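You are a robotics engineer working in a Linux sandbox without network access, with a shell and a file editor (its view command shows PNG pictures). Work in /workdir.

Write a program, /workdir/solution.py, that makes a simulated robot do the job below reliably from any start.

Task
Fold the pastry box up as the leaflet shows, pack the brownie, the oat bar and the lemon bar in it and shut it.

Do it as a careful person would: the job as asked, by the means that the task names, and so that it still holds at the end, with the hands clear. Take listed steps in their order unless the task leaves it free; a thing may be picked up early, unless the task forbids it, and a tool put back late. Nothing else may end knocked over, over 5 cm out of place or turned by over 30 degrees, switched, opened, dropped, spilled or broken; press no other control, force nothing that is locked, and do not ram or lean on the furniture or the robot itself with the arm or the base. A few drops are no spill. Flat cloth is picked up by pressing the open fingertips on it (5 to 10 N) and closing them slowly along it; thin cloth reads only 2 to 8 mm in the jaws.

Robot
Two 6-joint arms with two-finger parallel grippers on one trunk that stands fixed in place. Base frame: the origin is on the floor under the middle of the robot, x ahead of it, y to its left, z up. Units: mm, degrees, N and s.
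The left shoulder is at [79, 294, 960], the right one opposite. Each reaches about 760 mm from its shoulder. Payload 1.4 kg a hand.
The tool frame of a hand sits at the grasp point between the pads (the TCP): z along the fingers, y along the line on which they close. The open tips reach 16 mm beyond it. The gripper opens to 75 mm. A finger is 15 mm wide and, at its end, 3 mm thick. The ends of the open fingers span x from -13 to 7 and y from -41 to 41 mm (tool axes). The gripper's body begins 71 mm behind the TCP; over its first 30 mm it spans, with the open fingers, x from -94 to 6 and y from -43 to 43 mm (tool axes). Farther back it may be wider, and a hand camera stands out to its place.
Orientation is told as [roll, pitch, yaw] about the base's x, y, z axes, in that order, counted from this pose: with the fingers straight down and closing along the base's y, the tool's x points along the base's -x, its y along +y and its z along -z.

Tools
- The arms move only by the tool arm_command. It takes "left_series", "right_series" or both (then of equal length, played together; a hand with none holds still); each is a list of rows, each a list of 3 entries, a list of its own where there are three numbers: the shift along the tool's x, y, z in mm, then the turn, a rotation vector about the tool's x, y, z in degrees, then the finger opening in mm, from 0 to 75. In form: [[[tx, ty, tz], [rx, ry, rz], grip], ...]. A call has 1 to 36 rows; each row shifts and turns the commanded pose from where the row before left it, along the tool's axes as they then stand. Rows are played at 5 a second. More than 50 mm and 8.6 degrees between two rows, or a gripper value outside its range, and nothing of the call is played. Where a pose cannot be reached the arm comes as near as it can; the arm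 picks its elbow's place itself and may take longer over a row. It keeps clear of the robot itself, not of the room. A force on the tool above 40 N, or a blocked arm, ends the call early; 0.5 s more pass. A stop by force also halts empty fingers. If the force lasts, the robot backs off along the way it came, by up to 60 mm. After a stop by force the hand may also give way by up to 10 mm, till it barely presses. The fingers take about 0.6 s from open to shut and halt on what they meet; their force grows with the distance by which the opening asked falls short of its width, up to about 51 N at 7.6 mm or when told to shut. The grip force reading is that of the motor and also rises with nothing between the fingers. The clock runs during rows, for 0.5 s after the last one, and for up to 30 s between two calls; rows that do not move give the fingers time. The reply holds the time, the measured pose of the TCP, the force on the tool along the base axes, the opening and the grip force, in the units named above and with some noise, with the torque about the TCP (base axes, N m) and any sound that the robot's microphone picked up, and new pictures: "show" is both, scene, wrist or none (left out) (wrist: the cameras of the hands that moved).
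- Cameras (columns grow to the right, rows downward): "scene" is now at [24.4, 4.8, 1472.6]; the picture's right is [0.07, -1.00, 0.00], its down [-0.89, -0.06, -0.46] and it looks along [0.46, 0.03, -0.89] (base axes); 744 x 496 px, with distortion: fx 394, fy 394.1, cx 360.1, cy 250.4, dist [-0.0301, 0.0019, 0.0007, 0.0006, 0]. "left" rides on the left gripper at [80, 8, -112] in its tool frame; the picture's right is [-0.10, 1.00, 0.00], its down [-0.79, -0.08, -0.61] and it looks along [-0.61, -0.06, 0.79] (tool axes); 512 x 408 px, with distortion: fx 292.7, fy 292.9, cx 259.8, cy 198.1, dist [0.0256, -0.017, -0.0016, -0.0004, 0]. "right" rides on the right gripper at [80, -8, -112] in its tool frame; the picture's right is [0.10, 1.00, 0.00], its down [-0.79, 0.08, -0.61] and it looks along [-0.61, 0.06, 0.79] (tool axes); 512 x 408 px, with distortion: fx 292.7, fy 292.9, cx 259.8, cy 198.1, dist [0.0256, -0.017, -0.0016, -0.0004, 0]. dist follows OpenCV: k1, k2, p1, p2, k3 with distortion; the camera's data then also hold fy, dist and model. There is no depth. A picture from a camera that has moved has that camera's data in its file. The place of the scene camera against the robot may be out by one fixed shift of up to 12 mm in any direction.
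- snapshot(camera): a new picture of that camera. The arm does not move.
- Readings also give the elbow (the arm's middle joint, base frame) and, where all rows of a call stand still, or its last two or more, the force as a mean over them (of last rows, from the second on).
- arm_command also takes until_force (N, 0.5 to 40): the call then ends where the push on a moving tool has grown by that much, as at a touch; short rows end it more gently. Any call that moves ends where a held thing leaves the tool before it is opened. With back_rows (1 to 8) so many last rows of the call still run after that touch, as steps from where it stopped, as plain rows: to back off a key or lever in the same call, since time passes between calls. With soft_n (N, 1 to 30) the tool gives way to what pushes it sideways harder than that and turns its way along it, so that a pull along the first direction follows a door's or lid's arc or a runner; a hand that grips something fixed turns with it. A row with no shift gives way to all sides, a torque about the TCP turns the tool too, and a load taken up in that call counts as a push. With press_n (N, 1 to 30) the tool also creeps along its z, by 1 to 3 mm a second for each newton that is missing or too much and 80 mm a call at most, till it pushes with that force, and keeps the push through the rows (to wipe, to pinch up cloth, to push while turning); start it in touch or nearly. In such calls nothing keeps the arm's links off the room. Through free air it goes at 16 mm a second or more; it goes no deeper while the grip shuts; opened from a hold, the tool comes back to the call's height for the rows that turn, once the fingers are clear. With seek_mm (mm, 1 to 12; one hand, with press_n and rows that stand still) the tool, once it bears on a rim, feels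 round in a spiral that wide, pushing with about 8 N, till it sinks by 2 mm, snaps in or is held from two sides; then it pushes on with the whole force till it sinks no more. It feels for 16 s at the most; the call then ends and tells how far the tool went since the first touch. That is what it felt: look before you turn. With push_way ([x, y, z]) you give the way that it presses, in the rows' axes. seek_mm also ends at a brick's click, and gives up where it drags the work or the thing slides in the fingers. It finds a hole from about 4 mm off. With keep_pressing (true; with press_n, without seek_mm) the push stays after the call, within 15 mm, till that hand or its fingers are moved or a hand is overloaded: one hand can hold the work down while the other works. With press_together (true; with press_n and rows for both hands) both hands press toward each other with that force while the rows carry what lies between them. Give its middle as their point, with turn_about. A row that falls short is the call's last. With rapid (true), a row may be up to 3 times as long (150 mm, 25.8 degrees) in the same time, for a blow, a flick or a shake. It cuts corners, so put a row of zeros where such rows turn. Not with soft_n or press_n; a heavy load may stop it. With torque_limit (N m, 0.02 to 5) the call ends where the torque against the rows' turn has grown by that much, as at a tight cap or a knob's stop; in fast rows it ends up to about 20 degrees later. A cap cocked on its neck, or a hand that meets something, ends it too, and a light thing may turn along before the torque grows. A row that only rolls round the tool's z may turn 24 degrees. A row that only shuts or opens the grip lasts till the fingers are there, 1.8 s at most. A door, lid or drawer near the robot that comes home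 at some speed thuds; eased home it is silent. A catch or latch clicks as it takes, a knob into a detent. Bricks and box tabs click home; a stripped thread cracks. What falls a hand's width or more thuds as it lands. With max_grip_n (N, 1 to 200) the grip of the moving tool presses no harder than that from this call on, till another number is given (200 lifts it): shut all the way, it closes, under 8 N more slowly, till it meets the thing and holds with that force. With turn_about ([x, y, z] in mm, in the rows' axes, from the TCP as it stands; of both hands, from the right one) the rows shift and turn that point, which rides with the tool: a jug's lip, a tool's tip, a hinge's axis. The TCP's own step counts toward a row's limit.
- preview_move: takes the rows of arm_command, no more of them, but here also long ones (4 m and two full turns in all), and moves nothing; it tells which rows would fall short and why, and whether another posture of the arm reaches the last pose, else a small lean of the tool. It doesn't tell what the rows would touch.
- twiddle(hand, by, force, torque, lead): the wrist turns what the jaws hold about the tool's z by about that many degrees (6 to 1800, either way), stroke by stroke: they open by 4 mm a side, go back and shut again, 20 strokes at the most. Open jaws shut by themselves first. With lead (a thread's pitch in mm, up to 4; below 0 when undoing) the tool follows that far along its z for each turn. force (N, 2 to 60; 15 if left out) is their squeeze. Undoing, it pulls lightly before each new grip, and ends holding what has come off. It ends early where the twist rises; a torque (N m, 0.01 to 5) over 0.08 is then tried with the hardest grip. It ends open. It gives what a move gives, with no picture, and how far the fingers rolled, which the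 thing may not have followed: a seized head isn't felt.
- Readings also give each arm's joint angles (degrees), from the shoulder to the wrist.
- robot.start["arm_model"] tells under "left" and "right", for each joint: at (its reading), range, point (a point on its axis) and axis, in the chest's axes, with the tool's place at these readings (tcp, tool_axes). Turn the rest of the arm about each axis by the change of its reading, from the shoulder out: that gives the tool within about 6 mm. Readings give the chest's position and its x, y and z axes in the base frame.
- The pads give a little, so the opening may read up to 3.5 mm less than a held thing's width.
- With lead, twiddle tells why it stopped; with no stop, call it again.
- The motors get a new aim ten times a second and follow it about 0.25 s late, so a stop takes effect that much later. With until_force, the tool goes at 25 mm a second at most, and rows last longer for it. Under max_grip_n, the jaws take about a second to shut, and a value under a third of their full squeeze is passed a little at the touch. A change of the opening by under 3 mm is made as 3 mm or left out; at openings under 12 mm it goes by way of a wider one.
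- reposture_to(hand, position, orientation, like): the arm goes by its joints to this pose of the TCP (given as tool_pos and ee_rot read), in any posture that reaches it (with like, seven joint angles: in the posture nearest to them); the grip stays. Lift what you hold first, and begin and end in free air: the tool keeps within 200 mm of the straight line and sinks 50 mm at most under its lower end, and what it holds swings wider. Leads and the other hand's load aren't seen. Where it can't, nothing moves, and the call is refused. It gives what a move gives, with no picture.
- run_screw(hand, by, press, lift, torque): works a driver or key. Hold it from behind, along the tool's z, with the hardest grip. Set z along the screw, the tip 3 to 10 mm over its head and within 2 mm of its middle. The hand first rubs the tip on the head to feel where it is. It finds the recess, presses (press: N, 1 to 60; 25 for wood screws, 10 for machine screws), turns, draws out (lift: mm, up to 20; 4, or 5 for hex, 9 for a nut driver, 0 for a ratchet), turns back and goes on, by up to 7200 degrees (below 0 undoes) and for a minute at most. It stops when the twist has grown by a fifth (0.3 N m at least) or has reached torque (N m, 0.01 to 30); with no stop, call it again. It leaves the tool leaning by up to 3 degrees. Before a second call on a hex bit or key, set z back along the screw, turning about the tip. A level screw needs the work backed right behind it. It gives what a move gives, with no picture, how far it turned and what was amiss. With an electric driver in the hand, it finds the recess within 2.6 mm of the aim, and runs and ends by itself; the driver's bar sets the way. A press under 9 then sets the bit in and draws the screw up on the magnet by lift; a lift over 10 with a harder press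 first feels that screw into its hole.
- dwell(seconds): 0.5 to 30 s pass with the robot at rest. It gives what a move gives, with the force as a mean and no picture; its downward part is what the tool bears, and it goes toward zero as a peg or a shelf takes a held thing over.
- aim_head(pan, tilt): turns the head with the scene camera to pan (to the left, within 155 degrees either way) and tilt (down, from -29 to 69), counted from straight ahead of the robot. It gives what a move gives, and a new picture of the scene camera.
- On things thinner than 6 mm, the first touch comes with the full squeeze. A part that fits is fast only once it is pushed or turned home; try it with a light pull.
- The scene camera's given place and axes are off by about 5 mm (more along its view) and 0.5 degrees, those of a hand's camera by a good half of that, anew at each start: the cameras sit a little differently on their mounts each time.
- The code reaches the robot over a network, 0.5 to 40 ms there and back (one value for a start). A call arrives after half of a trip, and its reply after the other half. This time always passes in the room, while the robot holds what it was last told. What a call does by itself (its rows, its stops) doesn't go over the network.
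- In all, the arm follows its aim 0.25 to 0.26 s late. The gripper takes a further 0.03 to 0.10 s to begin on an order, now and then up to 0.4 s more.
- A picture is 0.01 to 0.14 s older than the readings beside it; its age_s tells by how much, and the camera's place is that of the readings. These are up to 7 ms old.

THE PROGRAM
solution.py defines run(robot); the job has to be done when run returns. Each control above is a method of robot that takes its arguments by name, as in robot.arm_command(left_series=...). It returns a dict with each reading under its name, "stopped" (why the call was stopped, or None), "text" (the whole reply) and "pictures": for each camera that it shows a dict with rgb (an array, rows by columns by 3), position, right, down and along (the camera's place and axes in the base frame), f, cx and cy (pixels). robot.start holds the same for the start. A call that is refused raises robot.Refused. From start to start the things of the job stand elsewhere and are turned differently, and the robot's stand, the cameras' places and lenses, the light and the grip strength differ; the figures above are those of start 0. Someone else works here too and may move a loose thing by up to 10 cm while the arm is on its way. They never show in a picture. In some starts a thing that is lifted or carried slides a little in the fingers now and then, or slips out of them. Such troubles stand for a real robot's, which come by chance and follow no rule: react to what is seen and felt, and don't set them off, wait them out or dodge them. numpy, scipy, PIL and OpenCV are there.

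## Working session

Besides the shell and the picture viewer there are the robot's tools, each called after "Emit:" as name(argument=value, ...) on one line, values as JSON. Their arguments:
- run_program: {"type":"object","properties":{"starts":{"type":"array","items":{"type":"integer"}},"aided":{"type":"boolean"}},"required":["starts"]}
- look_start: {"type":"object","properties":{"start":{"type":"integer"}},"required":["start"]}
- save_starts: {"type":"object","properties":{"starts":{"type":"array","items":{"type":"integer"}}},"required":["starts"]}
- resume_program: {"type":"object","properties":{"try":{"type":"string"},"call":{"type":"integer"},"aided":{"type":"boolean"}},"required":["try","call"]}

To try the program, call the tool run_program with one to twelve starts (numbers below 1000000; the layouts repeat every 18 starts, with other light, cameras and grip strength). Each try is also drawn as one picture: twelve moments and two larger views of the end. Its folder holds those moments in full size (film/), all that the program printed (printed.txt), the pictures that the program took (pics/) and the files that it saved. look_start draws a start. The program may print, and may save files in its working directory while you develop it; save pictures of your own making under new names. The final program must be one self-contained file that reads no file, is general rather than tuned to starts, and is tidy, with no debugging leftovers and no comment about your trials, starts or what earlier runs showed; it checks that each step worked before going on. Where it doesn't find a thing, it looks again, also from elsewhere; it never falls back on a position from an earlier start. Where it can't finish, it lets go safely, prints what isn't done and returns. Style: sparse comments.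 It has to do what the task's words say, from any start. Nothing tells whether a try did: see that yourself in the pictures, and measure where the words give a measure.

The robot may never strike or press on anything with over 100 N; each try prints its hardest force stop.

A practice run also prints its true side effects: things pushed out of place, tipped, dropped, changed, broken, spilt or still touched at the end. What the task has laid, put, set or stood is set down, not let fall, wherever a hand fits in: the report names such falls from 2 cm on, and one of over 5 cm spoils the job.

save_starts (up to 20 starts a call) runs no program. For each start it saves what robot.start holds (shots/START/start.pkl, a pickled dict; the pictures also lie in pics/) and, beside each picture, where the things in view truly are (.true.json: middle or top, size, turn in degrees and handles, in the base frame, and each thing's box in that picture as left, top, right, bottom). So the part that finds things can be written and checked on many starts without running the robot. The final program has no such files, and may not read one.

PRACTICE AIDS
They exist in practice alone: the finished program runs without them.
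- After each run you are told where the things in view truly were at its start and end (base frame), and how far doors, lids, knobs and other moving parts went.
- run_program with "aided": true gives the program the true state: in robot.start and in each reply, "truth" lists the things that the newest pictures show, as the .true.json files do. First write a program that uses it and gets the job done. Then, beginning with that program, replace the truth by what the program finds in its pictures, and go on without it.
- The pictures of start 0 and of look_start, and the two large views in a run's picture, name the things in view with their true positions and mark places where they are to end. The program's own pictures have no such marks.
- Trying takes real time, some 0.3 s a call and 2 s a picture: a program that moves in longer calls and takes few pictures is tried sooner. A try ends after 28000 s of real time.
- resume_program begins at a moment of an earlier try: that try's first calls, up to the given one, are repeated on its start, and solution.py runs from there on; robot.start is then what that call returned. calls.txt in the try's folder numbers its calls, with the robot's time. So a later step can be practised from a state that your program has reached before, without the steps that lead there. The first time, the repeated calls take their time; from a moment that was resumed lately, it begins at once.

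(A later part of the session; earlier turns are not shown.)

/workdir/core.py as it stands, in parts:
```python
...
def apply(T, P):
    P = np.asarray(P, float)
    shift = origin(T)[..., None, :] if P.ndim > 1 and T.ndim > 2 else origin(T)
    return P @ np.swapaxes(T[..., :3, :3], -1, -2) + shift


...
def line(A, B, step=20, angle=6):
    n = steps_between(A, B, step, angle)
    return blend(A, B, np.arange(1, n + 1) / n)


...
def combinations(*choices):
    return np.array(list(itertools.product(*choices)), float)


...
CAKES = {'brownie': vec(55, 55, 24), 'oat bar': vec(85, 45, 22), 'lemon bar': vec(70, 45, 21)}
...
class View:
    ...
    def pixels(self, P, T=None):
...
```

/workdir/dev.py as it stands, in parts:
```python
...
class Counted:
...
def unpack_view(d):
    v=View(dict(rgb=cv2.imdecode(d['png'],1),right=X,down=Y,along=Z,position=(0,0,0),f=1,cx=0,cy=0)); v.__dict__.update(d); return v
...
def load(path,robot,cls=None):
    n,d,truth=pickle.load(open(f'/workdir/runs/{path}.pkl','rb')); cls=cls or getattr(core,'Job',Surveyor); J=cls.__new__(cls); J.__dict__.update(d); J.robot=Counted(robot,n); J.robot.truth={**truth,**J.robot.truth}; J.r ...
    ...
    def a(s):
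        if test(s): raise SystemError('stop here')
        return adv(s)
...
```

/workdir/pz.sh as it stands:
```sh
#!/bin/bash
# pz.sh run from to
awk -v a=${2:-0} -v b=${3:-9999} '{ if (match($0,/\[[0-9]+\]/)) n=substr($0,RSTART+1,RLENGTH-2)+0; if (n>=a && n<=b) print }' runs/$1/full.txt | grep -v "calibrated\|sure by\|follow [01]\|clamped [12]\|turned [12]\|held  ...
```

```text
truly, at the start (base frame, mm): pastry box middle [329.0, 299.0, 741.0], turned 58.0 degrees; brownie middle [596.0, 111.0, 752.0], turned 174.0 degrees; pastry box inside top [327.0, 300.0, 743.0], turned 58.0 degrees; oat bar middle [579.0, 2.0, 751.0], turned -35.0 degrees; lemon bar middle [448.0, -18.0, 750.0], turned 109.0 degrees; pastry box left side middle [265.0, 198.0, 741.0], turned to -0.0 degrees (shut 90.0, open 0.0); pastry box back wall middle [224.0, 365.0, 741.0], turned to -0.0 degrees (shut 90.0, open 0.0); pastry box left front ear middle [368.0, 132.0, 741.0], turned to -0.0 degrees (shut 90.0, open 0.0); pastry box left back ear middle [162.0, 264.0, 741.0], turned to 0.0 degrees (shut 90.0, open 0.0); pastry box right side middle [393.0, 399.0, 741.0], turned to 0.0 degrees (shut 90.0, open 0.0); pastry box front wall middle [434.0, 232.0, 741.0], turned to -0.0 degrees (shut 90.0, open 0.0); pastry box right back ear middle [289.0, 465.0, 741.0], turned to 0.0 degrees (shut 90.0, open 0.0); pastry box wall top middle [460.0, 215.0, 741.0], turned to 0.0 degrees (shut 90.0, open 0.0); pastry box lid middle [124.0, 429.0, 741.0], turned to -0.0 degrees (shut 90.0, open 0.0); pastry box inner wall middle [485.0, 199.0, 741.0], turned to 0.0 degrees (shut 90.0, open 0.0); pastry box right front ear middle [496.0, 333.0, 741.0], turned to -0.0 degrees (shut 90.0, open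 0.0)
truly, at the end (base frame, mm): pastry box middle [353.0, 157.0, 741.0], turned 80.0 degrees; brownie middle [188.0, 556.0, 752.0], turned -164.0 degrees; pastry box inside top [352.0, 158.0, 743.0], turned 80.0 degrees; oat bar middle [13.0, 505.0, 751.0], turned 165.0 degrees; lemon bar middle [110.0, 541.0, 750.0], turned 16.0 degrees; pastry box right front ear middle [470.0, 203.0, 770.0], turned to 63.1 degrees (shut 90.0, open 0.0); pastry box right side middle [370.0, 248.0, 769.0], turned to 88.8 degrees (shut 90.0, open 0.0); pastry box front wall middle [476.0, 135.0, 741.0], turned to 0.0 degrees (shut 90.0, open 0.0); pastry box wall top middle [506.0, 129.0, 742.0], turned to 0.1 degrees (shut 90.0, open 0.0); pastry box left front ear middle [434.0, 78.0, 770.0], turned to 88.3 degrees (shut 90.0, open 0.0); pastry box inner wall middle [530.0, 125.0, 759.0], turned to 39.0 degrees (shut 90.0, open 0.0); pastry box right back ear middle [272.0, 236.0, 770.0], turned to 88.7 degrees (shut 90.0, open 0.0); pastry box left side middle [337.0, 66.0, 769.0], turned to 88.3 degrees (shut 90.0, open 0.0); pastry box back wall middle [231.0, 180.0, 742.0], turned to 0.0 degrees (shut 90.0, open 0.0); pastry box left back ear middle [216.0, 81.0, 769.0], turned to -14.7 degrees (shut 90.0, open 0.0); takeaway cup middle [718.0, 244.0, 796.0], turned -45.0 degrees
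truly, parts that move: pastry box left side turns from 90 (shut) to 0 (open) degrees: -0 at the start, -0 to 149 on the way, 88.3 at the end; pastry box back wall turns from 90 (shut) to 0 (open) degrees: -0 at the start, -0.2 to 0.3 on the way, 0 at the end; pastry box left front ear turns from 90 (shut) to 0 (open) degrees: -0 at the start, -31.2 to 151.1 on the way, 88.3 at the end; pastry box left back ear turns from 90 (shut) to 0 (open) degrees: 0 at the start, -31.7 to 0 on the way, -14.7 at the end; pastry box right side turns from 90 (shut) to 0 (open) degrees: 0 at the start, 0 to 149.4 on the way, 88.8 at the end; pastry box front wall turns from 90 (shut) to 0 (open) degrees: -0 at the start, -0.1 to 0.1 on the way, 0 at the end; pastry box right back ear turns from 90 (shut) to 0 (open) degrees: 0 at the start, -33.4 to 152.4 on the way, 88.7 at the end; pastry box wall top turns from 90 (shut) to 0 (open) degrees: 0 at the start, -0.7 to 3.5 on the way, 0.1 at the end

start 206: the program ran to its end; ended at 2007 s after 831 calls; force stops 0; side effects: none; picture: runs/110_start206/film.png
truly, at the start (base frame, mm): pastry box middle [299.0, 165.0, 741.0], turned 45.0 degrees; brownie middle [525.0, -198.0, 752.0], turned 178.0 degrees; pastry box inside top [298.0, 166.0, 743.0], turned 45.0 degrees; oat bar middle [502.0, -64.0, 751.0], turned -79.0 degrees; lemon bar middle [559.0, 121.0, 750.0], turned -53.0 degrees; pastry box left front ear middle [303.0, -6.0, 741.0], turned to -0.0 degrees (shut 90.0, open 0.0); pastry box right side middle [383.0, 250.0, 741.0], turned to 0.0 degrees (shut 90.0, open 0.0); pastry box left side middle [216.0, 80.0, 741.0], turned to 0.0 degrees (shut 90.0, open 0.0); pastry box right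 back ear middle [296.0, 336.0, 741.0], turned to 0.0 degrees (shut 90.0, open 0.0); pastry box back wall middle [211.0, 252.0, 741.0], turned to -0.0 degrees (shut 90.0, open 0.0); pastry box front wall middle [388.0, 77.0, 741.0], turned to -0.0 degrees (shut 90.0, open 0.0); pastry box wall top middle [410.0, 56.0, 741.0], turned to -0.0 degrees (shut 90.0, open 0.0); pastry box inner wall middle [431.0, 34.0, 741.0], turned to -0.0 degrees (shut 90.0, open 0.0); pastry box right front ear middle [470.0, 163.0, 741.0], turned to -0.0 degrees (shut 90.0, open 0.0); box leaflet middle [489.0, 423.0, 873.0], turned -42.0 degrees; pastry box right lid wing middle [200.0, 416.0, 741.0], turned to 0.0 degrees (shut 90.0, open 0.0)
truly, at the end (base frame, mm): pastry box middle [406.0, -13.0, 741.0], turned 13.0 degrees; brownie middle [367.0, -48.0, 755.0], turned -77.0 degrees; pastry box left front ear middle [367.0, -119.0, 769.0], turned to 89.6 degrees (shut 90.0, open 0.0); pastry box wall top middle [428.0, -104.0, 797.0], turned to 89.1 degrees (shut 90.0, open 0.0); pastry box front wall middle [429.0, -107.0, 769.0], turned to 89.5 degrees (shut 90.0, open 0.0); pastry box lid flap middle [426.0, -96.0, 775.0], turned to 87.8 degrees (shut 90.0, open 0.0); pastry box inner wall middle [427.0, -100.0, 770.0], turned to 90.1 degrees (shut 90.0, open 0.0); pastry box left lid wing middle [321.0, -30.0, 775.0], turned to 90.7 degrees (shut 90.0, open 0.0); pastry box left side middle [317.0, -35.0, 769.0], turned to 89.5 degrees (shut 90.0, open 0.0); pastry box lid middle [404.0, -6.0, 797.0], turned to 92.0 degrees (shut 90.0, open 0.0); pastry box back wall middle [383.0, 82.0, 769.0], turned to 87.7 degrees (shut 90.0, open 0.0); pastry box right side middle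 [495.0, 8.0, 769.0], turned to 89.5 degrees (shut 90.0, open 0.0); box leaflet middle [489.0, 423.0, 873.0], turned -42.0 degrees; lid middle [719.0, 174.0, 856.0], turned -45.0 degrees; takeaway cup middle [718.0, 173.0, 796.0], turned -45.0 degrees
truly, parts that move: pastry box left front ear turns from 90 (shut) to 0 (open) degrees: -0 at the start, -32.2 to 151.5 on the way, 89.6 at the end; pastry box right side turns from 90 (shut) to 0 (open) degrees: 0 at the start, 0 to 148.6 on the way, 89.5 at the end; pastry box left side turns from 90 (shut) to 0 (open) degrees: 0 at the start, 0 to 149.2 on the way, 89.5 at the end; pastry box right back ear turns from 90 (shut) to 0 (open) degrees: 0 at the start, -30 to 146.8 on the way, 86.9 at the end; pastry box back wall turns from 90 (shut) to 0 (open) degrees: -0 at the start, -2.3 to 90.4 on the way, 87.7 at the end; pastry box front wall turns from 90 (shut) to 0 (open) degrees: -0 at the start, -0.1 to 90.5 on the way, 89.5 at the end; pastry box wall top turns from 90 (shut) to 0 (open) degrees: -0 at the start, -2.7 to 90.7 on the way, 89.1 at the end; pastry box inner wall turns from 90 (shut) to 0 (open) degrees: -0 at the start, -0.2 to 134.1 on the way, 90.1 at the end

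start 207: the program did not end by itself; ended at 1067 s after 443 calls; force stops 0; side effects: bake box is still touched; picture: runs/110_start207/film.png
truly, at the start (base frame, mm): pastry box middle [325.0, 56.0, 741.0], turned 44.0 degrees; brownie middle [555.0, -131.0, 752.0], turned -48.0 degrees; pastry box inside top [324.0, 57.0, 743.0], turned 44.0 degrees; oat bar middle [572.0, 9.0, 751.0], turned -74.0 degrees; lemon bar middle [681.0, 84.0, 750.0], turned 59.0 degrees; pastry box left front ear middle [325.0, -115.0, 741.0], turned to -0.0 degrees (shut 90.0, open 0.0); pastry box right back ear middle [325.0, 227.0, 741.0], turned to 0.0 degrees (shut 90.0, open 0.0); pastry box right side middle [410.0, 139.0, 741.0], turned to 0.0 degrees (shut 90.0, open 0.0); pastry box back wall middle [238.0, 145.0, 741.0], turned to -0.0 degrees (shut 90.0, open 0.0); pastry box left side middle [239.0, -27.0, 741.0], turned to -0.0 degrees (shut 90.0, open 0.0); pastry box front wall middle [411.0, -33.0, 741.0], turned to -0.0 degrees (shut 90.0, open 0.0); pastry box wall top middle [433.0, -55.0, 741.0], turned to -0.0 degrees (shut 90.0, open 0.0); pastry box right lid wing middle [231.0, 309.0, 741.0], turned to 0.0 degrees (shut 90.0, open 0.0); pastry box inner wall middle [454.0, -77.0, 741.0], turned to -0.0 degrees (shut 90.0, open 0.0); pastry box lid middle [155.0, 231.0, 741.0], turned to 0.0 degrees (shut 90.0, open 0.0); box leaflet middle [541.0, 371.0, 873.0], turned -41.0 degrees
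truly, at the end (base frame, mm): pastry box middle [350.0, 172.0, 741.0], turned 73.0 degrees; brownie middle [609.0, -183.0, 752.0], turned -136.0 degrees; pastry box inside top [348.0, 173.0, 743.0], turned 73.0 degrees; oat bar middle [231.0, 512.0, 751.0], turned -16.0 degrees; lemon bar middle [149.0, 561.0, 750.0], turned 164.0 degrees; pastry box right front ear middle [478.0, 206.0, 770.0], turned to 49.2 degrees (shut 90.0, open 0.0); pastry box right side middle [378.0, 260.0, 769.0], turned to 88.6 degrees (shut 90.0, open 0.0); pastry box front wall middle [469.0, 135.0, 742.0], turned to 0.0 degrees (shut 90.0, open 0.0); pastry box wall top middle [498.0, 126.0, 742.0], turned to 0.1 degrees (shut 90.0, open 0.0); pastry box left front ear middle [421.0, 84.0, 770.0], turned to 89.2 degrees (shut 90.0, open 0.0); pastry box inner wall middle [523.0, 118.0, 756.0], turned to 33.0 degrees (shut 90.0, open 0.0); pastry box left side middle [323.0, 84.0, 769.0], turned to 88.6 degrees (shut 90.0, open 0.0); pastry box right back ear middle [268.0, 267.0, 770.0], turned to 62.5 degrees (shut 90.0, open 0.0); pastry box back wall middle [231.0, 209.0, 741.0], turned to 0.0 degrees (shut 90.0, open 0.0); box leaflet middle [541.0, 371.0, 873.0], turned -41.0 degrees; pastry box left back ear middle [204.0, 113.0, 769.0], turned to -15.8 degrees (shut 90.0, open 0.0)
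truly, parts that move: pastry box left front ear turns from 90 (shut) to 0 (open) degrees: -0 at the start, -33.8 to 152.1 on the way, 89.2 at the end; pastry box right back ear turns from 90 (shut) to 0 (open) degrees: 0 at the start, -32.4 to 109.6 on the way, 62.5 at the end; pastry box right side turns from 90 (shut) to 0 (open) degrees: 0 at the start, 0 to 149.2 on the way, 88.6 at the end; pastry box back wall turns from 90 (shut) to 0 (open) degrees: -0 at the start, -0.3 to 0.2 on the way, 0 at the end; pastry box left side turns from 90 (shut) to 0 (open) degrees: -0 at the start, -0 to 149.6 on the way, 88.6 at the end; pastry box front wall turns from 90 (shut) to 0 (open) degrees: -0 at the start, -0.9 to 0.2 on the way, 0 at the end; pastry box wall top turns from 90 (shut) to 0 (open) degrees: -0 at the start, -2.9 to 2.3 on the way, 0.1 at the end; pastry box right lid wing turns from 90 (shut) to 0 (open) degrees: 0 at the start, 0 to 0.7 on the way, 0.7 at the end

start 208: the program ran to its end; ended at 1851 s after 781 calls; force stops 0; side effects: bake brownie broken; picture: runs/110_start208/film.png
truly, at the start (base frame, mm): pastry box middle [316.0, 97.0, 741.0], turned 54.0 degrees; brownie middle [430.0, -159.0, 752.0], turned 54.0 degrees; pastry box inside top [314.0, 98.0, 743.0], turned 54.0 degrees; oat bar middle [571.0, -197.0, 751.0], turned 179.0 degrees; lemon bar middle [646.0, 17.0, 750.0], turned 26.0 degrees; pastry box right side middle [386.0, 194.0, 741.0], turned to 0.0 degrees (shut 90.0, open 0.0); pastry box back wall middle [215.0, 171.0, 741.0], turned to -0.0 degrees (shut 90.0, open 0.0); pastry box front wall middle [416.0, 24.0, 741.0], turned to -0.0 degrees (shut 90.0, open 0.0); pastry box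 left side middle [245.0, 1.0, 741.0], turned to 0.0 degrees (shut 90.0, open 0.0); pastry box right back ear middle [286.0, 266.0, 741.0], turned to 0.0 degrees (shut 90.0, open 0.0); pastry box wall top middle [441.0, 6.0, 741.0], turned to -0.0 degrees (shut 90.0, open 0.0); pastry box right front ear middle [485.0, 122.0, 741.0], turned to -0.0 degrees (shut 90.0, open 0.0); pastry box left front ear middle [345.0, -71.0, 741.0], turned to -0.0 degrees (shut 90.0, open 0.0); pastry box inner wall middle [466.0, -12.0, 741.0], turned to -0.0 degrees (shut 90.0, open 0.0); pastry box lid middle [119.0, 241.0, 741.0], turned to 0.0 degrees (shut 90.0, open 0.0); pastry box right lid wing middle [180.0, 331.0, 741.0], turned to 0.0 degrees (shut 90.0, open 0.0)
truly, at the end (base frame, mm): pastry box lid middle [464.0, 19.0, 794.0], turned to 92.4 degrees (shut 90.0, open 0.0); pastry box wall top middle [513.0, -68.0, 797.0], turned to 87.4 degrees (shut 90.0, open 0.0); pastry box left lid wing middle [390.0, -26.0, 772.0], turned to 92.1 degrees (shut 90.0, open 0.0); pastry box lid flap middle [509.0, -61.0, 768.0], turned to 87.7 degrees (shut 90.0, open 0.0); pastry box inner wall middle [511.0, -65.0, 770.0], turned to 91.8 degrees (shut 90.0, open 0.0); pastry box left side middle [387.0, -31.0, 769.0], turned to 89.5 degrees (shut 90.0, open 0.0); pastry box front wall middle [514.0, -71.0, 769.0], turned to 89.5 degrees (shut 90.0, open 0.0); pastry box right lid wing middle [541.0, 58.0, 772.0], turned to 92.0 degrees (shut 90.0, open 0.0); pastry box left front ear middle [458.0, -98.0, 769.0], turned to 89.6 degrees (shut 90.0, open 0.0); pastry box right side middle [547.0, 58.0, 769.0], turned to 89.5 degrees (shut 90.0, open 0.0); pastry box back wall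 middle [420.0, 98.0, 769.0], turned to 89.2 degrees (shut 90.0, open 0.0); box leaflet middle [505.0, 423.0, 873.0], turned -39.0 degrees
truly, parts that move: pastry box right side turns from 90 (shut) to 0 (open) degrees: 0 at the start, 0 to 149.3 on the way, 89.5 at the end; pastry box back wall turns from 90 (shut) to 0 (open) degrees: -0 at the start, -2.3 to 90.4 on the way, 89.2 at the end; pastry box front wall turns from 90 (shut) to 0 (open) degrees: -0 at the start, -0.1 to 90.5 on the way, 89.5 at the end; pastry box left side turns from 90 (shut) to 0 (open) degrees: 0 at the start, 0 to 148 on the way, 89.5 at the end; pastry box right back ear turns from 90 (shut) to 0 (open) degrees: 0 at the start, -32.8 to 151.8 on the way, 90 at the end; pastry box wall top turns from 90 (shut) to 0 (open) degrees: -0 at the start, -2.4 to 88.9 on the way, 87.4 at the end; pastry box right front ear turns from 90 (shut) to 0 (open) degrees: -0 at the start, -32.3 to 151.7 on the way, 89.6 at the end; pastry box left front ear turns from 90 (shut) to 0 (open) degrees: -0 at the start, -27.8 to 151.6 on the way, 89.6 at the end

start 209: the program ran to its end; ended at 2136 s after 857 calls; force stops 1, the hardest at 45 N; side effects: none; picture: runs/110_start209/film.png
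truly, at the start (base frame, mm): pastry box middle [326.0, 161.0, 741.0], turned 47.0 degrees; brownie middle [556.0, -71.0, 752.0], turned -90.0 degrees; pastry box inside top [325.0, 162.0, 743.0], turned 47.0 degrees; oat bar middle [645.0, -12.0, 751.0], turned -67.0 degrees; lemon bar middle [715.0, 154.0, 750.0], turned 72.0 degrees; pastry box left front ear middle [335.0, -10.0, 741.0], turned to -0.0 degrees (shut 90.0, open 0.0); pastry box left side middle [245.0, 73.0, 741.0], turned to 0.0 degrees (shut 90.0, open 0.0); pastry box wall top middle [440.0, 55.0, 741.0], turned to -0.0 degrees (shut 90.0, open 0.0); pastry box inner wall middle [462.0, 35.0, 741.0], turned to -0.0 degrees (shut 90.0, open 0.0); pastry box front wall middle [417.0, 76.0, 741.0], turned to -0.0 degrees (shut 90.0, open 0.0); pastry box right side middle [407.0, 248.0, 741.0], turned to 0.0 degrees (shut 90.0, open 0.0); pastry box back wall middle [235.0, 245.0, 741.0], turned to -0.0 degrees (shut 90.0, open 0.0); pastry box right back ear middle [317.0, 331.0, 741.0], turned to 0.0 degrees (shut 90.0, open 0.0); pastry box right front ear middle [497.0, 165.0, 741.0], turned to -0.0 degrees (shut 90.0, open 0.0); pastry box lid middle [147.0, 326.0, 741.0], turned to 0.0 degrees (shut 90.0, open 0.0); pastry box right lid wing middle [219.0, 408.0, 741.0], turned to 0.0 degrees (shut 90.0, open 0.0)
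truly, at the end (base frame, mm): pastry box inside top [433.0, -16.0, 743.0], turned 25.0 degrees; pastry box lid middle [432.0, -13.0, 793.0], turned to 92.5 degrees (shut 90.0, open 0.0); pastry box wall top middle [474.0, -102.0, 797.0], turned to 89.2 degrees (shut 90.0, open 0.0); pastry box inner wall middle [472.0, -99.0, 769.0], turned to 90.0 degrees (shut 90.0, open 0.0); pastry box lid flap middle [471.0, -96.0, 767.0], turned to 87.6 degrees (shut 90.0, open 0.0); pastry box front wall middle [476.0, -105.0, 769.0], turned to 89.5 degrees (shut 90.0, open 0.0); pastry box left lid wing middle [355.0, -53.0, 771.0], turned to 91.6 degrees (shut 90.0, open 0.0); pastry box right lid wing middle [512.0, 22.0, 771.0], turned to 88.5 degrees (shut 90.0, open 0.0); pastry box left side middle [351.0, -57.0, 769.0], turned to 89.5 degrees (shut 90.0, open 0.0); pastry box right side middle [517.0, 21.0, 769.0], turned to 89.5 degrees (shut 90.0, open 0.0); pastry box left front ear middle [418.0, -129.0, 769.0], turned to 89.6 degrees (shut 90.0, open 0.0); pastry box back wall middle [392.0, 70.0, 769.0], turned to 89.5 degrees (shut 90.0, open 0.0)
truly, parts that move: pastry box left front ear turns from 90 (shut) to 0 (open) degrees: -0 at the start, -29.3 to 152.3 on the way, 89.6 at the end; pastry box left side turns from 90 (shut) to 0 (open) degrees: 0 at the start, 0 to 148.6 on the way, 89.5 at the end; pastry box wall top turns from 90 (shut) to 0 (open) degrees: -0 at the start, -3 to 90.7 on the way, 89.2 at the end; pastry box inner wall turns from 90 (shut) to 0 (open) degrees: -0 at the start, -0 to 131.6 on the way, 90 at the end; pastry box front wall turns from 90 (shut) to 0 (open) degrees: -0 at the start, -0.9 to 90.5 on the way, 89.5 at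 the end; pastry box right side turns from 90 (shut) to 0 (open) degrees: 0 at the start, 0 to 149.4 on the way, 89.5 at the end; pastry box back wall turns from 90 (shut) to 0 (open) degrees: -0 at the start, -3 to 90.4 on the way, 89.5 at the end; pastry box right back ear turns from 90 (shut) to 0 (open) degrees: 0 at the start, -33.4 to 146.3 on the way, 86.6 at the end

start 210: the program ran to its end; ended at 1895 s after 801 calls; force stops 0; side effects: none; picture: runs/110_start210/film.png
truly, at the start (base frame, mm): pastry box middle [380.0, 215.0, 741.0], turned 58.0 degrees; brownie middle [596.0, -153.0, 752.0], turned 87.0 degrees; pastry box inside top [379.0, 215.0, 743.0], turned 58.0 degrees; oat bar middle [560.0, -27.0, 751.0], turned -100.0 degrees; lemon bar middle [710.0, -9.0, 750.0], turned 127.0 degrees; pastry box left side middle [317.0, 113.0, 741.0], turned to 0.0 degrees (shut 90.0, open 0.0); pastry box back wall middle [275.0, 280.0, 741.0], turned to -0.0 degrees (shut 90.0, open 0.0); pastry box front wall middle [486.0, 149.0, 741.0], turned to -0.0 degrees (shut 90.0, open 0.0); pastry box left back ear middle [213.0, 178.0, 741.0], turned to 0.0 degrees (shut 90.0, open 0.0); pastry box left front ear middle [421.0, 49.0, 741.0], turned to -0.0 degrees (shut 90.0, open 0.0); pastry box wall top middle [512.0, 132.0, 741.0], turned to -0.0 degrees (shut 90.0, open 0.0); pastry box right side middle [443.0, 316.0, 741.0], turned to 0.0 degrees (shut 90.0, open 0.0); pastry box inner wall middle [538.0, 116.0, 741.0], turned to -0.0 degrees (shut 90.0, open 0.0); pastry box right back ear middle [339.0, 380.0, 741.0], turned to 0.0 degrees (shut 90.0, open 0.0); pastry box right front ear middle [547.0, 251.0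, 741.0], turned to -0.0 degrees (shut 90.0, open 0.0); pastry box lid middle [174.0, 343.0, 741.0], turned to 0.0 degrees (shut 90.0, open 0.0)
truly, at the end (base frame, mm): pastry box wall top middle [426.0, -83.0, 797.0], turned to 89.2 degrees (shut 90.0, open 0.0); pastry box front wall middle [427.0, -86.0, 769.0], turned to 89.5 degrees (shut 90.0, open 0.0); pastry box inner wall middle [426.0, -79.0, 770.0], turned to 90.1 degrees (shut 90.0, open 0.0); pastry box lid flap middle [425.0, -75.0, 771.0], turned to 86.8 degrees (shut 90.0, open 0.0); pastry box lid middle [413.0, 17.0, 795.0], turned to 93.0 degrees (shut 90.0, open 0.0); pastry box left lid wing middle [328.0, 2.0, 774.0], turned to 92.4 degrees (shut 90.0, open 0.0); pastry box right side middle [505.0, 22.0, 769.0], turned to 89.5 degrees (shut 90.0, open 0.0); pastry box left side middle [323.0, -2.0, 769.0], turned to 89.5 degrees (shut 90.0, open 0.0); pastry box back wall middle [401.0, 107.0, 769.0], turned to 87.8 degrees (shut 90.0, open 0.0); box leaflet middle [584.0, 397.0, 873.0], turned -47.0 degrees
truly, parts that move: pastry box left side turns from 90 (shut) to 0 (open) degrees: 0 at the start, 0 to 148.7 on the way, 89.5 at the end; pastry box back wall turns from 90 (shut) to 0 (open) degrees: -0 at the start, -2.6 to 90.4 on the way, 87.8 at the end; pastry box front wall turns from 90 (shut) to 0 (open) degrees: -0 at the start, -0.2 to 90.5 on the way, 89.5 at the end; pastry box left back ear turns from 90 (shut) to 0 (open) degrees: 0 at the start, -30.5 to 152 on the way, 89.5 at the end; pastry box left front ear turns from 90 (shut) to 0 (open) degrees: -0 at the start, -30 to 151.6 on the way, 89.6 at the end; pastry box wall top turns from 90 (shut) to 0 (open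) degrees: -0 at the start, -2.4 to 90.5 on the way, 89.2 at the end; pastry box right side turns from 90 (shut) to 0 (open) degrees: 0 at the start, 0 to 148.8 on the way, 89.5 at the end; pastry box inner wall turns from 90 (shut) to 0 (open) degrees: -0 at the start, -0 to 132.4 on the way, 90.1 at the end

start 212: the program ran to its end; ended at 2079 s after 825 calls; force stops 0; side effects: none; picture: runs/110_start212/film.png
truly, at the start (base frame, mm): pastry box middle [349.0, 164.0, 741.0], turned 70.0 degrees; brownie middle [423.0, -98.0, 752.0], turned 83.0 degrees; pastry box inside top [348.0, 164.0, 743.0], turned 70.0 degrees; oat bar middle [675.0, -110.0, 751.0], turned -7.0 degrees; lemon bar middle [617.0, 37.0, 750.0], turned 8.0 degrees; pastry box right side middle [390.0, 275.0, 741.0], turned to 0.0 degrees (shut 90.0, open 0.0); pastry box back wall middle [233.0, 207.0, 741.0], turned to -0.0 degrees (shut 90.0, open 0.0); pastry box front wall middle [466.0, 121.0, 741.0], turned to -0.0 degrees (shut 90.0, open 0.0); pastry box right back ear middle [275.0, 318.0, 741.0], turned to 0.0 degrees (shut 90.0, open 0.0); pastry box left side middle [308.0, 52.0, 741.0], turned to 0.0 degrees (shut 90.0, open 0.0); pastry box right front ear middle [505.0, 233.0, 741.0], turned to -0.0 degrees (shut 90.0, open 0.0); pastry box wall top middle [495.0, 110.0, 741.0], turned to -0.0 degrees (shut 90.0, open 0.0); pastry box left back ear middle [193.0, 94.0, 741.0], turned to 0.0 degrees (shut 90.0, open 0.0); pastry box left front ear middle [423.0, 10.0, 741.0], turned to -0.0 degrees (shut 90.0, open 0.0); box leaflet middle [505.0, 408.0, 873.0], turned -37.0 degrees; pastry box inner wall middle [523.0, 99.0, 741.0],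 turned to -0.0 degrees (shut 90.0, open 0.0)
truly, at the end (base frame, mm): pastry box lid middle [449.0, -20.0, 793.0], turned to 93.1 degrees (shut 90.0, open 0.0); pastry box wall top middle [491.0, -111.0, 797.0], turned to 90.1 degrees (shut 90.0, open 0.0); pastry box left lid wing middle [372.0, -59.0, 772.0], turned to 92.3 degrees (shut 90.0, open 0.0); pastry box lid flap middle [487.0, -104.0, 767.0], turned to 86.9 degrees (shut 90.0, open 0.0); pastry box inner wall middle [489.0, -107.0, 769.0], turned to 89.1 degrees (shut 90.0, open 0.0); pastry box left side middle [368.0, -65.0, 769.0], turned to 89.5 degrees (shut 90.0, open 0.0); pastry box front wall middle [492.0, -114.0, 769.0], turned to 89.5 degrees (shut 90.0, open 0.0); pastry box left front ear middle [434.0, -137.0, 769.0], turned to 89.6 degrees (shut 90.0, open 0.0); pastry box right lid wing middle [530.0, 14.0, 772.0], turned to 88.1 degrees (shut 90.0, open 0.0); pastry box right side middle [535.0, 13.0, 769.0], turned to 89.5 degrees (shut 90.0, open 0.0); pastry box back wall middle [411.0, 62.0, 769.0], turned to 88.8 degrees (shut 90.0, open 0.0); lid middle [789.0, 174.0, 856.0], turned -45.0 degrees; takeaway cup middle [788.0, 173.0, 796.0], turned -45.0 degrees; lid middle [872.0, 90.0, 856.0], turned 35.0 degrees; box leaflet middle [505.0, 408.0, 873.0], turned -37.0 degrees
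truly, parts that move: pastry box right side turns from 90 (shut) to 0 (open) degrees: 0 at the start, 0 to 148.9 on the way, 89.5 at the end; pastry box back wall turns from 90 (shut) to 0 (open) degrees: -0 at the start, -1.6 to 90.4 on the way, 88.8 at the end; pastry box front wall turns from 90 (shut) to 0 (open) degrees: -0 at the start, -0.1 to 90.5 on the way, 89.5 at the end; pastry box right back ear turns from 90 (shut) to 0 (open) degrees: 0 at the start, -31.4 to 150.8 on the way, 89.5 at the end; pastry box left side turns from 90 (shut) to 0 (open) degrees: 0 at the start, 0 to 148.3 on the way, 89.5 at the end; pastry box right front ear turns from 90 (shut) to 0 (open) degrees: -0 at the start, -30.9 to 146.6 on the way, 89.6 at the end; pastry box wall top turns from 90 (shut) to 0 (open) degrees: -0 at the start, -2.5 to 91.6 on the way, 90.1 at the end; pastry box left back ear turns from 90 (shut) to 0 (open) degrees: 0 at the start, -28.8 to 150.5 on the way, 89.5 at the end

start 214: the program ran to its end; ended at 2168 s after 904 calls; force stops 0; side effects: bake brownie broken; bake lemon broken; picture: runs/110_start214/film.png
truly, at the start (base frame, mm): pastry box middle [409.0, 101.0, 741.0], turned 18.0 degrees; brownie middle [652.0, 145.0, 752.0], turned 91.0 degrees; pastry box inside top [409.0, 103.0, 743.0], turned 18.0 degrees; oat bar middle [557.0, -181.0, 751.0], turned -92.0 degrees; lemon bar middle [674.0, -67.0, 750.0], turned 155.0 degrees; pastry box back wall middle [371.0, 219.0, 741.0], turned to -0.0 degrees (shut 90.0, open 0.0); pastry box left back ear middle [258.0, 181.0, 741.0], turned to 0.0 degrees (shut 90.0, open 0.0); pastry box left front ear middle [334.0, -52.0, 741.0], turned to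 -0.0 degrees (shut 90.0, open 0.0); pastry box left side middle [296.0, 64.0, 741.0], turned to 0.0 degrees (shut 90.0, open 0.0); pastry box lid middle [334.0, 332.0, 741.0], turned to 0.0 degrees (shut 90.0, open 0.0); pastry box right back ear middle [484.0, 255.0, 741.0], turned to 0.0 degrees (shut 90.0, open 0.0); pastry box left lid wing middle [229.0, 302.0, 741.0], turned to 0.0 degrees (shut 90.0, open 0.0); pastry box inner wall middle [467.0, -75.0, 741.0], turned to -0.0 degrees (shut 90.0, open 0.0); pastry box wall top middle [458.0, -46.0, 741.0], turned to -0.0 degrees (shut 90.0, open 0.0); pastry box right side middle [523.0, 138.0, 741.0], turned to 0.0 degrees (shut 90.0, open 0.0); pastry box front wall middle [448.0, -17.0, 741.0], turned to -0.0 degrees (shut 90.0, open 0.0)
truly, at the end (base frame, mm): pastry box lid middle [496.0, 94.0, 793.0], turned to 92.0 degrees (shut 90.0, open 0.0); pastry box wall top middle [558.0, 18.0, 797.0], turned to 89.1 degrees (shut 90.0, open 0.0); pastry box inner wall middle [556.0, 21.0, 770.0], turned to 90.2 degrees (shut 90.0, open 0.0); pastry box lid flap middle [554.0, 24.0, 767.0], turned to 88.3 degrees (shut 90.0, open 0.0); pastry box left lid wing middle [431.0, 37.0, 771.0], turned to 90.8 degrees (shut 90.0, open 0.0); pastry box front wall middle [560.0, 16.0, 769.0], turned to 89.5 degrees (shut 90.0, open 0.0); pastry box right lid wing middle [565.0, 148.0, 771.0], turned to 88.6 degrees (shut 90.0, open 0.0); pastry box left side middle [428.0, 32.0, 769.0], turned to 89.5 degrees (shut 90.0, open 0.0); pastry box right side middle [570.0, 149.0, 769.0], turned to 89.5 degrees (shut 90.0, open 0.0); pastry box back wall middle [438.0, 165.0, 769.0], turned to 90.1 degrees (shut 90.0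, open 0.0); takeaway cup middle [824.0, 209.0, 796.0], turned -45.0 degrees; lid middle [908.0, 125.0, 856.0], turned 35.0 degrees; takeaway cup middle [909.0, 124.0, 796.0], turned 35.0 degrees; box leaflet middle [591.0, 496.0, 873.0], turned -41.0 degrees
truly, parts that move: pastry box back wall turns from 90 (shut) to 0 (open) degrees: -0 at the start, -2.8 to 90.4 on the way, 90.1 at the end; pastry box left back ear turns from 90 (shut) to 0 (open) degrees: 0 at the start, -29.3 to 150.9 on the way, 89.7 at the end; pastry box left front ear turns from 90 (shut) to 0 (open) degrees: -0 at the start, -28.8 to 151.3 on the way, 89.6 at the end; pastry box left side turns from 90 (shut) to 0 (open) degrees: 0 at the start, 0 to 148.5 on the way, 89.5 at the end; pastry box lid turns from 90 (shut) to 0 (open) degrees: 0 at the start, -1.4 to 92 on the way, 92 at the end; pastry box right back ear turns from 90 (shut) to 0 (open) degrees: 0 at the start, -34.4 to 146.8 on the way, 86.7 at the end; pastry box left lid wing turns from 90 (shut) to 0 (open) degrees: 0 at the start, -0.4 to 153 on the way, 90.8 at the end; pastry box inner wall turns from 90 (shut) to 0 (open) degrees: -0 at the start, -0 to 133.5 on the way, 90.2 at the end

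start 215: the program ran to its end; ended at 2007 s after 828 calls; force stops 0; side effects: none; picture: runs/110_start215/film.png
truly, at the start (base frame, mm): pastry box middle [335.0, 117.0, 741.0], turned 45.0 degrees; brownie middle [464.0, -205.0, 752.0], turned 97.0 degrees; pastry box inside top [334.0, 118.0, 743.0], turned 45.0 degrees; oat bar middle [552.0, -159.0, 751.0], turned 122.0 degrees; lemon bar middle [673.0, -78.0, 750.0], turned -169.0 degrees; pastry box left side middle [250.0, 33.0, 741.0], turned to 0.0 degrees (shut 90.0, open 0.0); pastry box left front ear middle [336.0, -54.0, 741.0], turned to -0.0 degrees (shut 90.0, open 0.0); pastry box left back ear middle [164.0, 120.0, 741.0], turned to 0.0 degrees (shut 90.0, open 0.0); pastry box back wall middle [247.0, 205.0, 741.0], turned to -0.0 degrees (shut 90.0, open 0.0); pastry box front wall middle [422.0, 28.0, 741.0], turned to -0.0 degrees (shut 90.0, open 0.0); pastry box wall top middle [444.0, 6.0, 741.0], turned to -0.0 degrees (shut 90.0, open 0.0); pastry box inner wall middle [465.0, -15.0, 741.0], turned to -0.0 degrees (shut 90.0, open 0.0); pastry box right side middle [420.0, 200.0, 741.0], turned to 0.0 degrees (shut 90.0, open 0.0); pastry box right back ear middle [333.0, 287.0, 741.0], turned to 0.0 degrees (shut 90.0, open 0.0); pastry box right front ear middle [506.0, 113.0, 741.0], turned to -0.0 degrees (shut 90.0, open 0.0); pastry box lid middle [164.0, 290.0, 741.0], turned to 0.0 degrees (shut 90.0, open 0.0)
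truly, at the end (base frame, mm): pastry box left front ear middle [350.0, -177.0, 769.0], turned to 89.6 degrees (shut 90.0, open 0.0); pastry box lid middle [386.0, -66.0, 793.0], turned to 92.0 degrees (shut 90.0, open 0.0); pastry box wall top middle [410.0, -161.0, 797.0], turned to 88.8 degrees (shut 90.0, open 0.0); pastry box front wall middle [411.0, -164.0, 769.0], turned to 89.5 degrees (shut 90.0, open 0.0); pastry box inner wall middle [409.0, -157.0, 770.0], turned to 90.5 degrees (shut 90.0, open 0.0); pastry box lid flap middle [409.0, -154.0, 767.0], turned to 88.2 degrees (shut 90.0, open 0.0); pastry box left side middle [298.0, -93.0, 769.0], turned to 89.5 degrees (shut 90.0, open 0.0); pastry box right lid wing middle [471.0, -46.0, 772.0], turned to 88.1 degrees (shut 90.0, open 0.0); pastry box right side middle [476.0, -47.0, 769.0], turned to 89.5 degrees (shut 90.0, open 0.0); pastry box back wall middle [363.0, 23.0, 769.0], turned to 90.0 degrees (shut 90.0, open 0.0); lid middle [754.0, 139.0, 856.0], turned -45.0 degrees; takeaway cup middle [753.0, 138.0, 796.0], turned -45.0 degrees
truly, parts that move: pastry box left side turns from 90 (shut) to 0 (open) degrees: 0 at the start, 0 to 148.5 on the way, 89.5 at the end; pastry box left front ear turns from 90 (shut) to 0 (open) degrees: -0 at the start, -28.8 to 150.7 on the way, 89.6 at the end; pastry box left back ear turns from 90 (shut) to 0 (open) degrees: 0 at the start, -29.3 to 146 on the way, 89.6 at the end; pastry box back wall turns from 90 (shut) to 0 (open) degrees: -0 at the start, -2.4 to 90.4 on the way, 90 at the end; pastry box front wall turns from 90 (shut) to 0 (open) degrees: -0 at the start, -0.1 to 90.5 on the way, 89.5 at the end; pastry box wall top turns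 from 90 (shut) to 0 (open) degrees: -0 at the start, -2.7 to 90.4 on the way, 88.8 at the end; pastry box inner wall turns from 90 (shut) to 0 (open) degrees: -0 at the start, -0 to 134.1 on the way, 90.5 at the end; pastry box right side turns from 90 (shut) to 0 (open) degrees: 0 at the start, 0 to 149.2 on the way, 89.5 at the end
```

```bash
cd /workdir; free -m | head -2; dmesg 2>/dev/null | grep -i "kill" | tail -3 | cut -c1-200; for s in 204 207; do tail -2 runs/110_start$s/full.txt | cut -c1-100; tail -3 runs/110_start$s/printed.txt | cut -c1-200; done; for d in runs/110*; do awk -v r=${d#runs/110_start} '/ carry /{n=$3} /gripped/{printf "%s:%s/%s ", substr(n,1,1),$3,$4; c++} /lowered/{printf "(%s) ",$3} END{print "<" r}' $d/full.txt; done | sed 's/o:4[45]\.[0-9]\/[0-9.]* ([0-9.]*) //g'; grep -c TROUBLE runs/110*/full.txt | sed 's/runs.110_start//; s/.full.txt//' | tr '\n' ' '
```

```text
               total        used        free      shared  buff/cache   available
Mem:            3984         298        3768          13          83        3685
[616] lowered 48.7
[618] slide 20 (394.8 134.7 0 y60.1) 4.1
[437] lowered 39.2
[439] slide 30 (391.1 46.7 0 y63.4) 2.7
l:40.0/1.2 l:35.6/4.8 (35.3) l:39.3/1.3 l:36.5/0.6 l:32.3/5.5 (32.3) l:38.6/0.0 l:35.0/2.4 l:33.5/1.6 (33.5) <199
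b:48.5/3.6 (48.5) o:44.9/6.3 l:39.9/4.1 (39.9) b:49.2/2.8 (49.2) l:40.3/3.0 (40.6) <201
l:63.2/2.8 (63.2) o:45.1/6.1 b:48.5/3.7 b:48.7/1.2 b:45.3/3.5 (45.3) l:39.9/3.6 (39.9) b:47.9/2.6 (47.9) l:40.1/3.5 (40.1) l:40.1/3.8 (40.1) <203
l:40.3/3.6 (40.3) b:48.2/3.4 (48.2) l:40.6/3.7 (40.6) b:48.7/3.3 (48.7) <204
b:48.4/3.0 (48.4) l:40.0/3.8 (40.0) b:48.4/3.1 (48.4) <206
l:64.4/2.1 l:63.3/2.2 l:63.3/2.9 (63.3) l:39.2/4.3 (39.2) b:49.6/3.3 (49.6) l:39.2/4.1 (39.2) <207
b:46.6/6.2 (46.6) b:48.3/1.5 b:43.9/4.9 (43.9) l:37.7/6.5 (37.7) l:39.4/3.8 (39.4) <208
l:63.5/2.7 (63.5) b:48.8/3.1 (48.8) l:38.8/6.3 (38.8) l:40.3/3.5 (40.3) b:48.8/3.5 (48.8) <209
l:38.1/3.8 (38.1) l:39.8/3.6 (39.8) o:45.1/1.9 l:39.2/3.8 (39.2) b:49.0/3.4 (49.0) b:48.2/3.6 (48.2) <210
b:47.6/4.6 (47.6) l:39.8/3.6 (39.8) l:40.2/2.8 (40.2) b:49.1/3.3 (49.1) <212
l:40.6/3.4 l:39.4/2.0 l:36.0/5.7 (36.0) b:48.2/1.8 b:44.9/4.3 (44.9) b:48.5/1.4 b:44.4/4.9 (44.4) l:39.1/2.1 l:36.7/1.6 l:32.6/6.6 (32.6) <214
b:46.6/6.3 (46.6) b:48.6/2.8 (48.4) b:47.5/4.2 (47.5) l:40.3/2.7 (40.3) <215
199:9 201:2 203:3 204:0 206:0 207:0 208:0 209:3 210:0 212:1 214:1 215:2 
```

```bash
cd /workdir
for s in 204 207; do tail -6 runs/110_start$s/calls.txt; ls -l --time-style=+%H:%M:%S runs/110_start$s/{full.txt,log.pkl,calls.txt,printed.txt} | awk '{print $5,$6,$7}'; done; for d in runs/110*; do ls -l --time-style=+%H:%M $d/log.pkl | awk '{printf "%s ", $6}'; done; echo; sed -n '/^def shade_at/,$p' src/e_find.py | head -90
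```

```text
618 1460.6 s arm_command
619 1463.8 s arm_command
620 1468.0 s arm_command
621 1474.4 s arm_command
622 1476.1 s arm_command
623 1477.8 s arm_command
14504 00:00:00 runs/110_start204/calls.txt
7475 07:42:39 runs/110_start204/full.txt
1464374 07:42:51 runs/110_start204/log.pkl
0 07:09:46 runs/110_start204/printed.txt
438 1052.5 s arm_command
439 1054.2 s arm_command
440 1056.7 s arm_command
441 1063.4 s arm_command
442 1065.1 s arm_command
443 1066.9 s arm_command
10135 00:00:00 runs/110_start207/calls.txt
5595 07:35:28 runs/110_start207/full.txt
1010024 07:35:38 runs/110_start207/log.pkl
0 07:10:10 runs/110_start207/printed.txt
07:29 08:02 08:00 07:42 07:56 07:35 07:54 07:59 07:54 07:58 07:59 07:55 
def shade_at(view, P):
    return shade_of(sample(cv2.blur(view.colour, (2 * round(view.slop + 0.1) - 1,) * 2), view.pixels(P)))


def spot_cake(views, name, grey, allowed):
    """The place that is most like a cake among the allowed ones, and the view that shows it best."""
    plan = Plan(views, 0.7 * CAKES[name][2])
    like = likeness(plan.shade - grey, CAKE_TONES[name]) * plan.seen * allowed(plan.points)
    blob = cv2.blur(like, (9, 9)) - 0.7 * cv2.blur(like, (31, 31))
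    centre = plan.points[np.unravel_index(blob.argmax(), blob.shape)]
    view = max(views, key=lambda v: v.sees(centre + lattice((-35, 0, 35), (-35, 0, 35))).sum())
    return view, on_table(*centre[:2], 0)


def fit_cake(view, name, grey, guess, spread, behind):
    """Lays a cake's silhouette over its colour near the guess; behind tells which points the card hides.

    Gives the pose of its foot, how well the silhouette stands out, and the share of it that is in view.
    """
    half, eye = (CAKES[name] - (1, 1, 2)) / 2, origin(view.T)
    centre = apply(guess, Z * half[2])
    across = attitude(atand(*(centre - eye)[1::-1]), np.degrees(np.arccos(unit(eye - centre)[2])))
    P = apply(frame(centre) @ across, lattice(np.arange(-70, 71, 2), np.arange(-70, 71, 2)))
    P = P[norm(P - centre) < 71]
    ahead = P + (P - eye) * np.minimum((centre[2] - P[:, 2:]) / np.minimum(P[:, 2:] - eye[2], -1), 0)
    seen = view.sees(ahead) & ~behind(ahead)
    like = likeness(shade_at(view, P) - grey, CAKE_TONES[name], *FLANK_TONES[name])

    def pose(x):
        return guess @ move(x[..., 0], x[..., 1], 0) @ turn(Z, x[..., 2])

    def inside(x, half=half, middle=half[2]):
        block = inv(pose(x) @ up(middle + x[:, 3]))
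        start = apply(block, eye)[:, None]
        way = apply(block, P) - start + 1e-9
        a, b = (-half - start) / way, (half - start) / way
        return np.clip((np.maximum(a, b).min(-1) - np.minimum(a, b).max(-1)) * norm(way) / 4 + 0.5, 0, 1)

    def score(x):
        top = inside(x, half * (1, 1, 0) + 0.5 * Z, 2 * half[2] - 0.5)
        return inside(x) @ worth - gloss * top @ np.minimum(worth, 0) - ((x / spread) ** 2) @ (1, 1, 1, 4)

    # Seen from low down, the top mirrors the room and need not show its colour.
    gloss = np.interp(unit(eye - centre)[2], (0.35, 0.55), (0.9, 0))
    worth, spread = (like - 0.35) * seen, vec(*spread, 2.5)
    x, _ = search(score, np.zeros(4), spread, 60, 20)
    (fitted, guessed), wider = inside(np.array([x, 0 * x])), inside(x[None], half + (12, 12, 3))[0]
    fitted, guessed, ring = (area / (area.sum() + 1e-9) for area in (fitted, guessed, wider - fitted))
    return pose(x), (fitted - ring) @ (like * seen), max(fitted @ seen, guessed @ seen)
```

```bash
cd /workdir && grep -H "TROUBLE\|too wide" runs/110*/full.txt | sed 's/runs.110_start//; s/.full.txt//; s/TROUBLE //' | cut -c1-90; ./pz.sh 110_start199 95 190 100 | grep -v "cake \|sure\|obs" | head -30; grep -h " aim " runs/110*/full.txt | wc -l; ls runs/110*/aim_* | wc -l
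```

```text
199:[124] cannot get hold of the lemon bar
199:[137] the lemon bar has been moved
199:[144] cannot find the lemon bar
199:[151] cannot find the lemon bar
199:[158] cannot find the lemon bar
199:[165] cannot find the lemon bar
199:[172] cannot find the lemon bar
199:[179] cannot find the lemon bar
199:[186] cannot find the lemon bar
201:[181] the oat bar has been moved
201:[215] stopped in row 9 (left hand): the held thing left the tool; the commanded pose i
203:[406] stopped in row 5 (left hand): the held thing left the tool; the commanded pose i
203:[455] stopped in row 4 (left hand): the held thing left the tool; the commanded pose i
203:[574] could not move the box into reach
209:[411] the brownie has been moved
209:[456] stopped in row 3 (right hand): the force on the tool passed its limit at 45 N (t
209:[537] could not move the box into reach
212:[164] too wide 5.0
212:[306] the box has been moved
214:[61] stopped in row 4 (right hand): the held thing left the tool; the commanded pose i
215:[758] the brownie has been moved
215:[769] stopped in row 3 (left hand): the held thing left the tool; the commanded pose i
[99] close lemon bar (302 -162 y139) [ 0.3 -1.8 0. ] 0.7 1.0 true [ 288. -163.] 141
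[101] gripped 38 0.0
[102] gripped 35 2.4
[105] gripped 33 1.6
[111] place 2 18 11 7 (261 217 y58)
[111] carry lemon bar left (168 517 y-39) (183 611 y-129) [ 2.6 -0. 4.5] 24
[114] close lemon bar (161 508 y37) [-7.3 -8.9 0. ] 0.6 1.0 true [155. 512.] -39
[114] carry lemon bar left (161 508 y37) (302 -161 y-159) [-11. 0. 4.5] 0.0
[118] close lemon bar (168 516 y-41) [7.1 8.4 0. ] 0.6 1.0 true [155. 512.] -39
[118] carry lemon bar left (168 516 y-41) (183 611 y-129) [ 2.6 -0. 4.5] 24
[120] close lemon bar (160 507 y25) [-7.6 -9.4 0. ] 0.5 1.0 true [155. 512.] -39
[120] carry lemon bar left (160 507 y25) (302 -161 y-159) [-11. 0. 4.5] 0.0
[124] close lemon bar (168 518 y-38) [ 8.1 11 0. ] 0.6 1.0 true [155. 512.] -39
[124] TROUBLE cannot get hold of the lemon bar
[125] place 2 18 10 3 (277 243 y65)
[125] carry lemon bar left (168 518 y-38) (267 -228 y80) [ 2.6 -0. 4.5] 24
[129] close lemon bar (159 516 y-63) [-9.1 -2.6 0. ] 0.4 1.0 true [155. 512.] -39
[129] carry lemon bar left (159 516 y-63) (267 -228 y80) [ 2.6 -0. 4.5] 24
[133] close lemon bar (157 509 y-135) [-2.1 -7. 0. ] 0.6 1.0 true [155. 512.] -39
[133] carry lemon bar left (157 509 y-135) (302 -161 y20) [11. -0. 4.5] 0.0
[137] close lemon bar (151 523 y156) [-5.9 14 0. ] 0.3 1.0 true [155. 512.] -39
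[137] TROUBLE the lemon bar has been moved
[144] TROUBLE cannot find the lemon bar
[151] TROUBLE cannot find the lemon bar
[158] TROUBLE cannot find the lemon bar
[165] TROUBLE cannot find the lemon bar
[172] TROUBLE cannot find the lemon bar
[179] TROUBLE cannot find the lemon bar
[186] TROUBLE cannot find the lemon bar
GAVE UP enough
49
276
```

```bash
cd /workdir && ./pz.sh 110_start199 50 98 110 | grep -v "sure\|obs" | cut -c1-100; python3 - <<'E'
from dev import *
import glob
ims=[]
for n in (114,118,133,137):
    d=pickle.load(open('runs/110_start199/close_%04d.pkl'%n,'rb')); v=unpack_view(d['view']); im=v.rgb.copy()
    P=apply(d['found'],combinations((-.5,.5),(-.5,.5),(0,1))*CAKES['lemon bar']); uv=v.pixels(P).astype(int)
    for i in range(8):
        for b in (1,2,4):
            if i&b==0: cv2.line(im,tuple(map(int,uv[i])),tuple(map(int,uv[i|b])),(255,0,0),1)
    ims.append(cv2.resize(im,None,fx=0.6,fy=0.6))
cv2.imwrite('v/a.png',np.hstack(ims)[...,::-1])
E
```

```text
[52] cake brownie (386 493 y-33) 0.0 1.0 true [ 541. -214.] -152
[52] cake oat bar (329 -64 y-11) 0.0 1.0 true [ 490. -334.] 0.0
[52] cake lemon bar (356 55 y9.2) 0.0 1.0 true [ 442. -108.] 35
[53] cake brownie (170 652 y-42) -0.0 0.7 true [ 541. -214.] -152
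[53] cake oat bar (350 674 y36) 0.3 0.7 true [ 490. -334.] 0.0
[53] cake lemon bar (459 -106 y35) 0.9 1.0 true [ 442. -108.] 35
[55] cake brownie (300 672 y75) -0.0 0.9 true [ 541. -214.] -152
[55] cake oat bar (498 -329 y0.4) 0.6 0.7 true [ 490. -334.] 0.0
[57] cake brownie (536 -209 y-86) 0.5 1.0 true [ 541. -214.] -152
[58] carry lemon bar left (459 -106 y35) (369 -196 y-69) [-18 -1.3 9. ] 55
[62] close lemon bar (456 -107 y34) [-2.4 -0.7 0. ] 0.9 1.0 true [ 442. -108.] 35
[66] gripped 40 1.2
[69] gripped 35 4.8
[76] carry lemon bar right (369 -196 y-69) (302 -161 y140) [11. -0. 4.5] 0.0
[80] close lemon bar (373 -203 y-68) [ 3.7 -7.7 0. ] 0.9 1.0 true [ 361. -207.] -69
[82] gripped 39 1.3
[85] gripped 36 0.6
[88] gripped 32 5.5
[94] carry lemon bar left (302 -161 y140) (168 517 y-39) [ 6.8 -0. 4.5] 12
```

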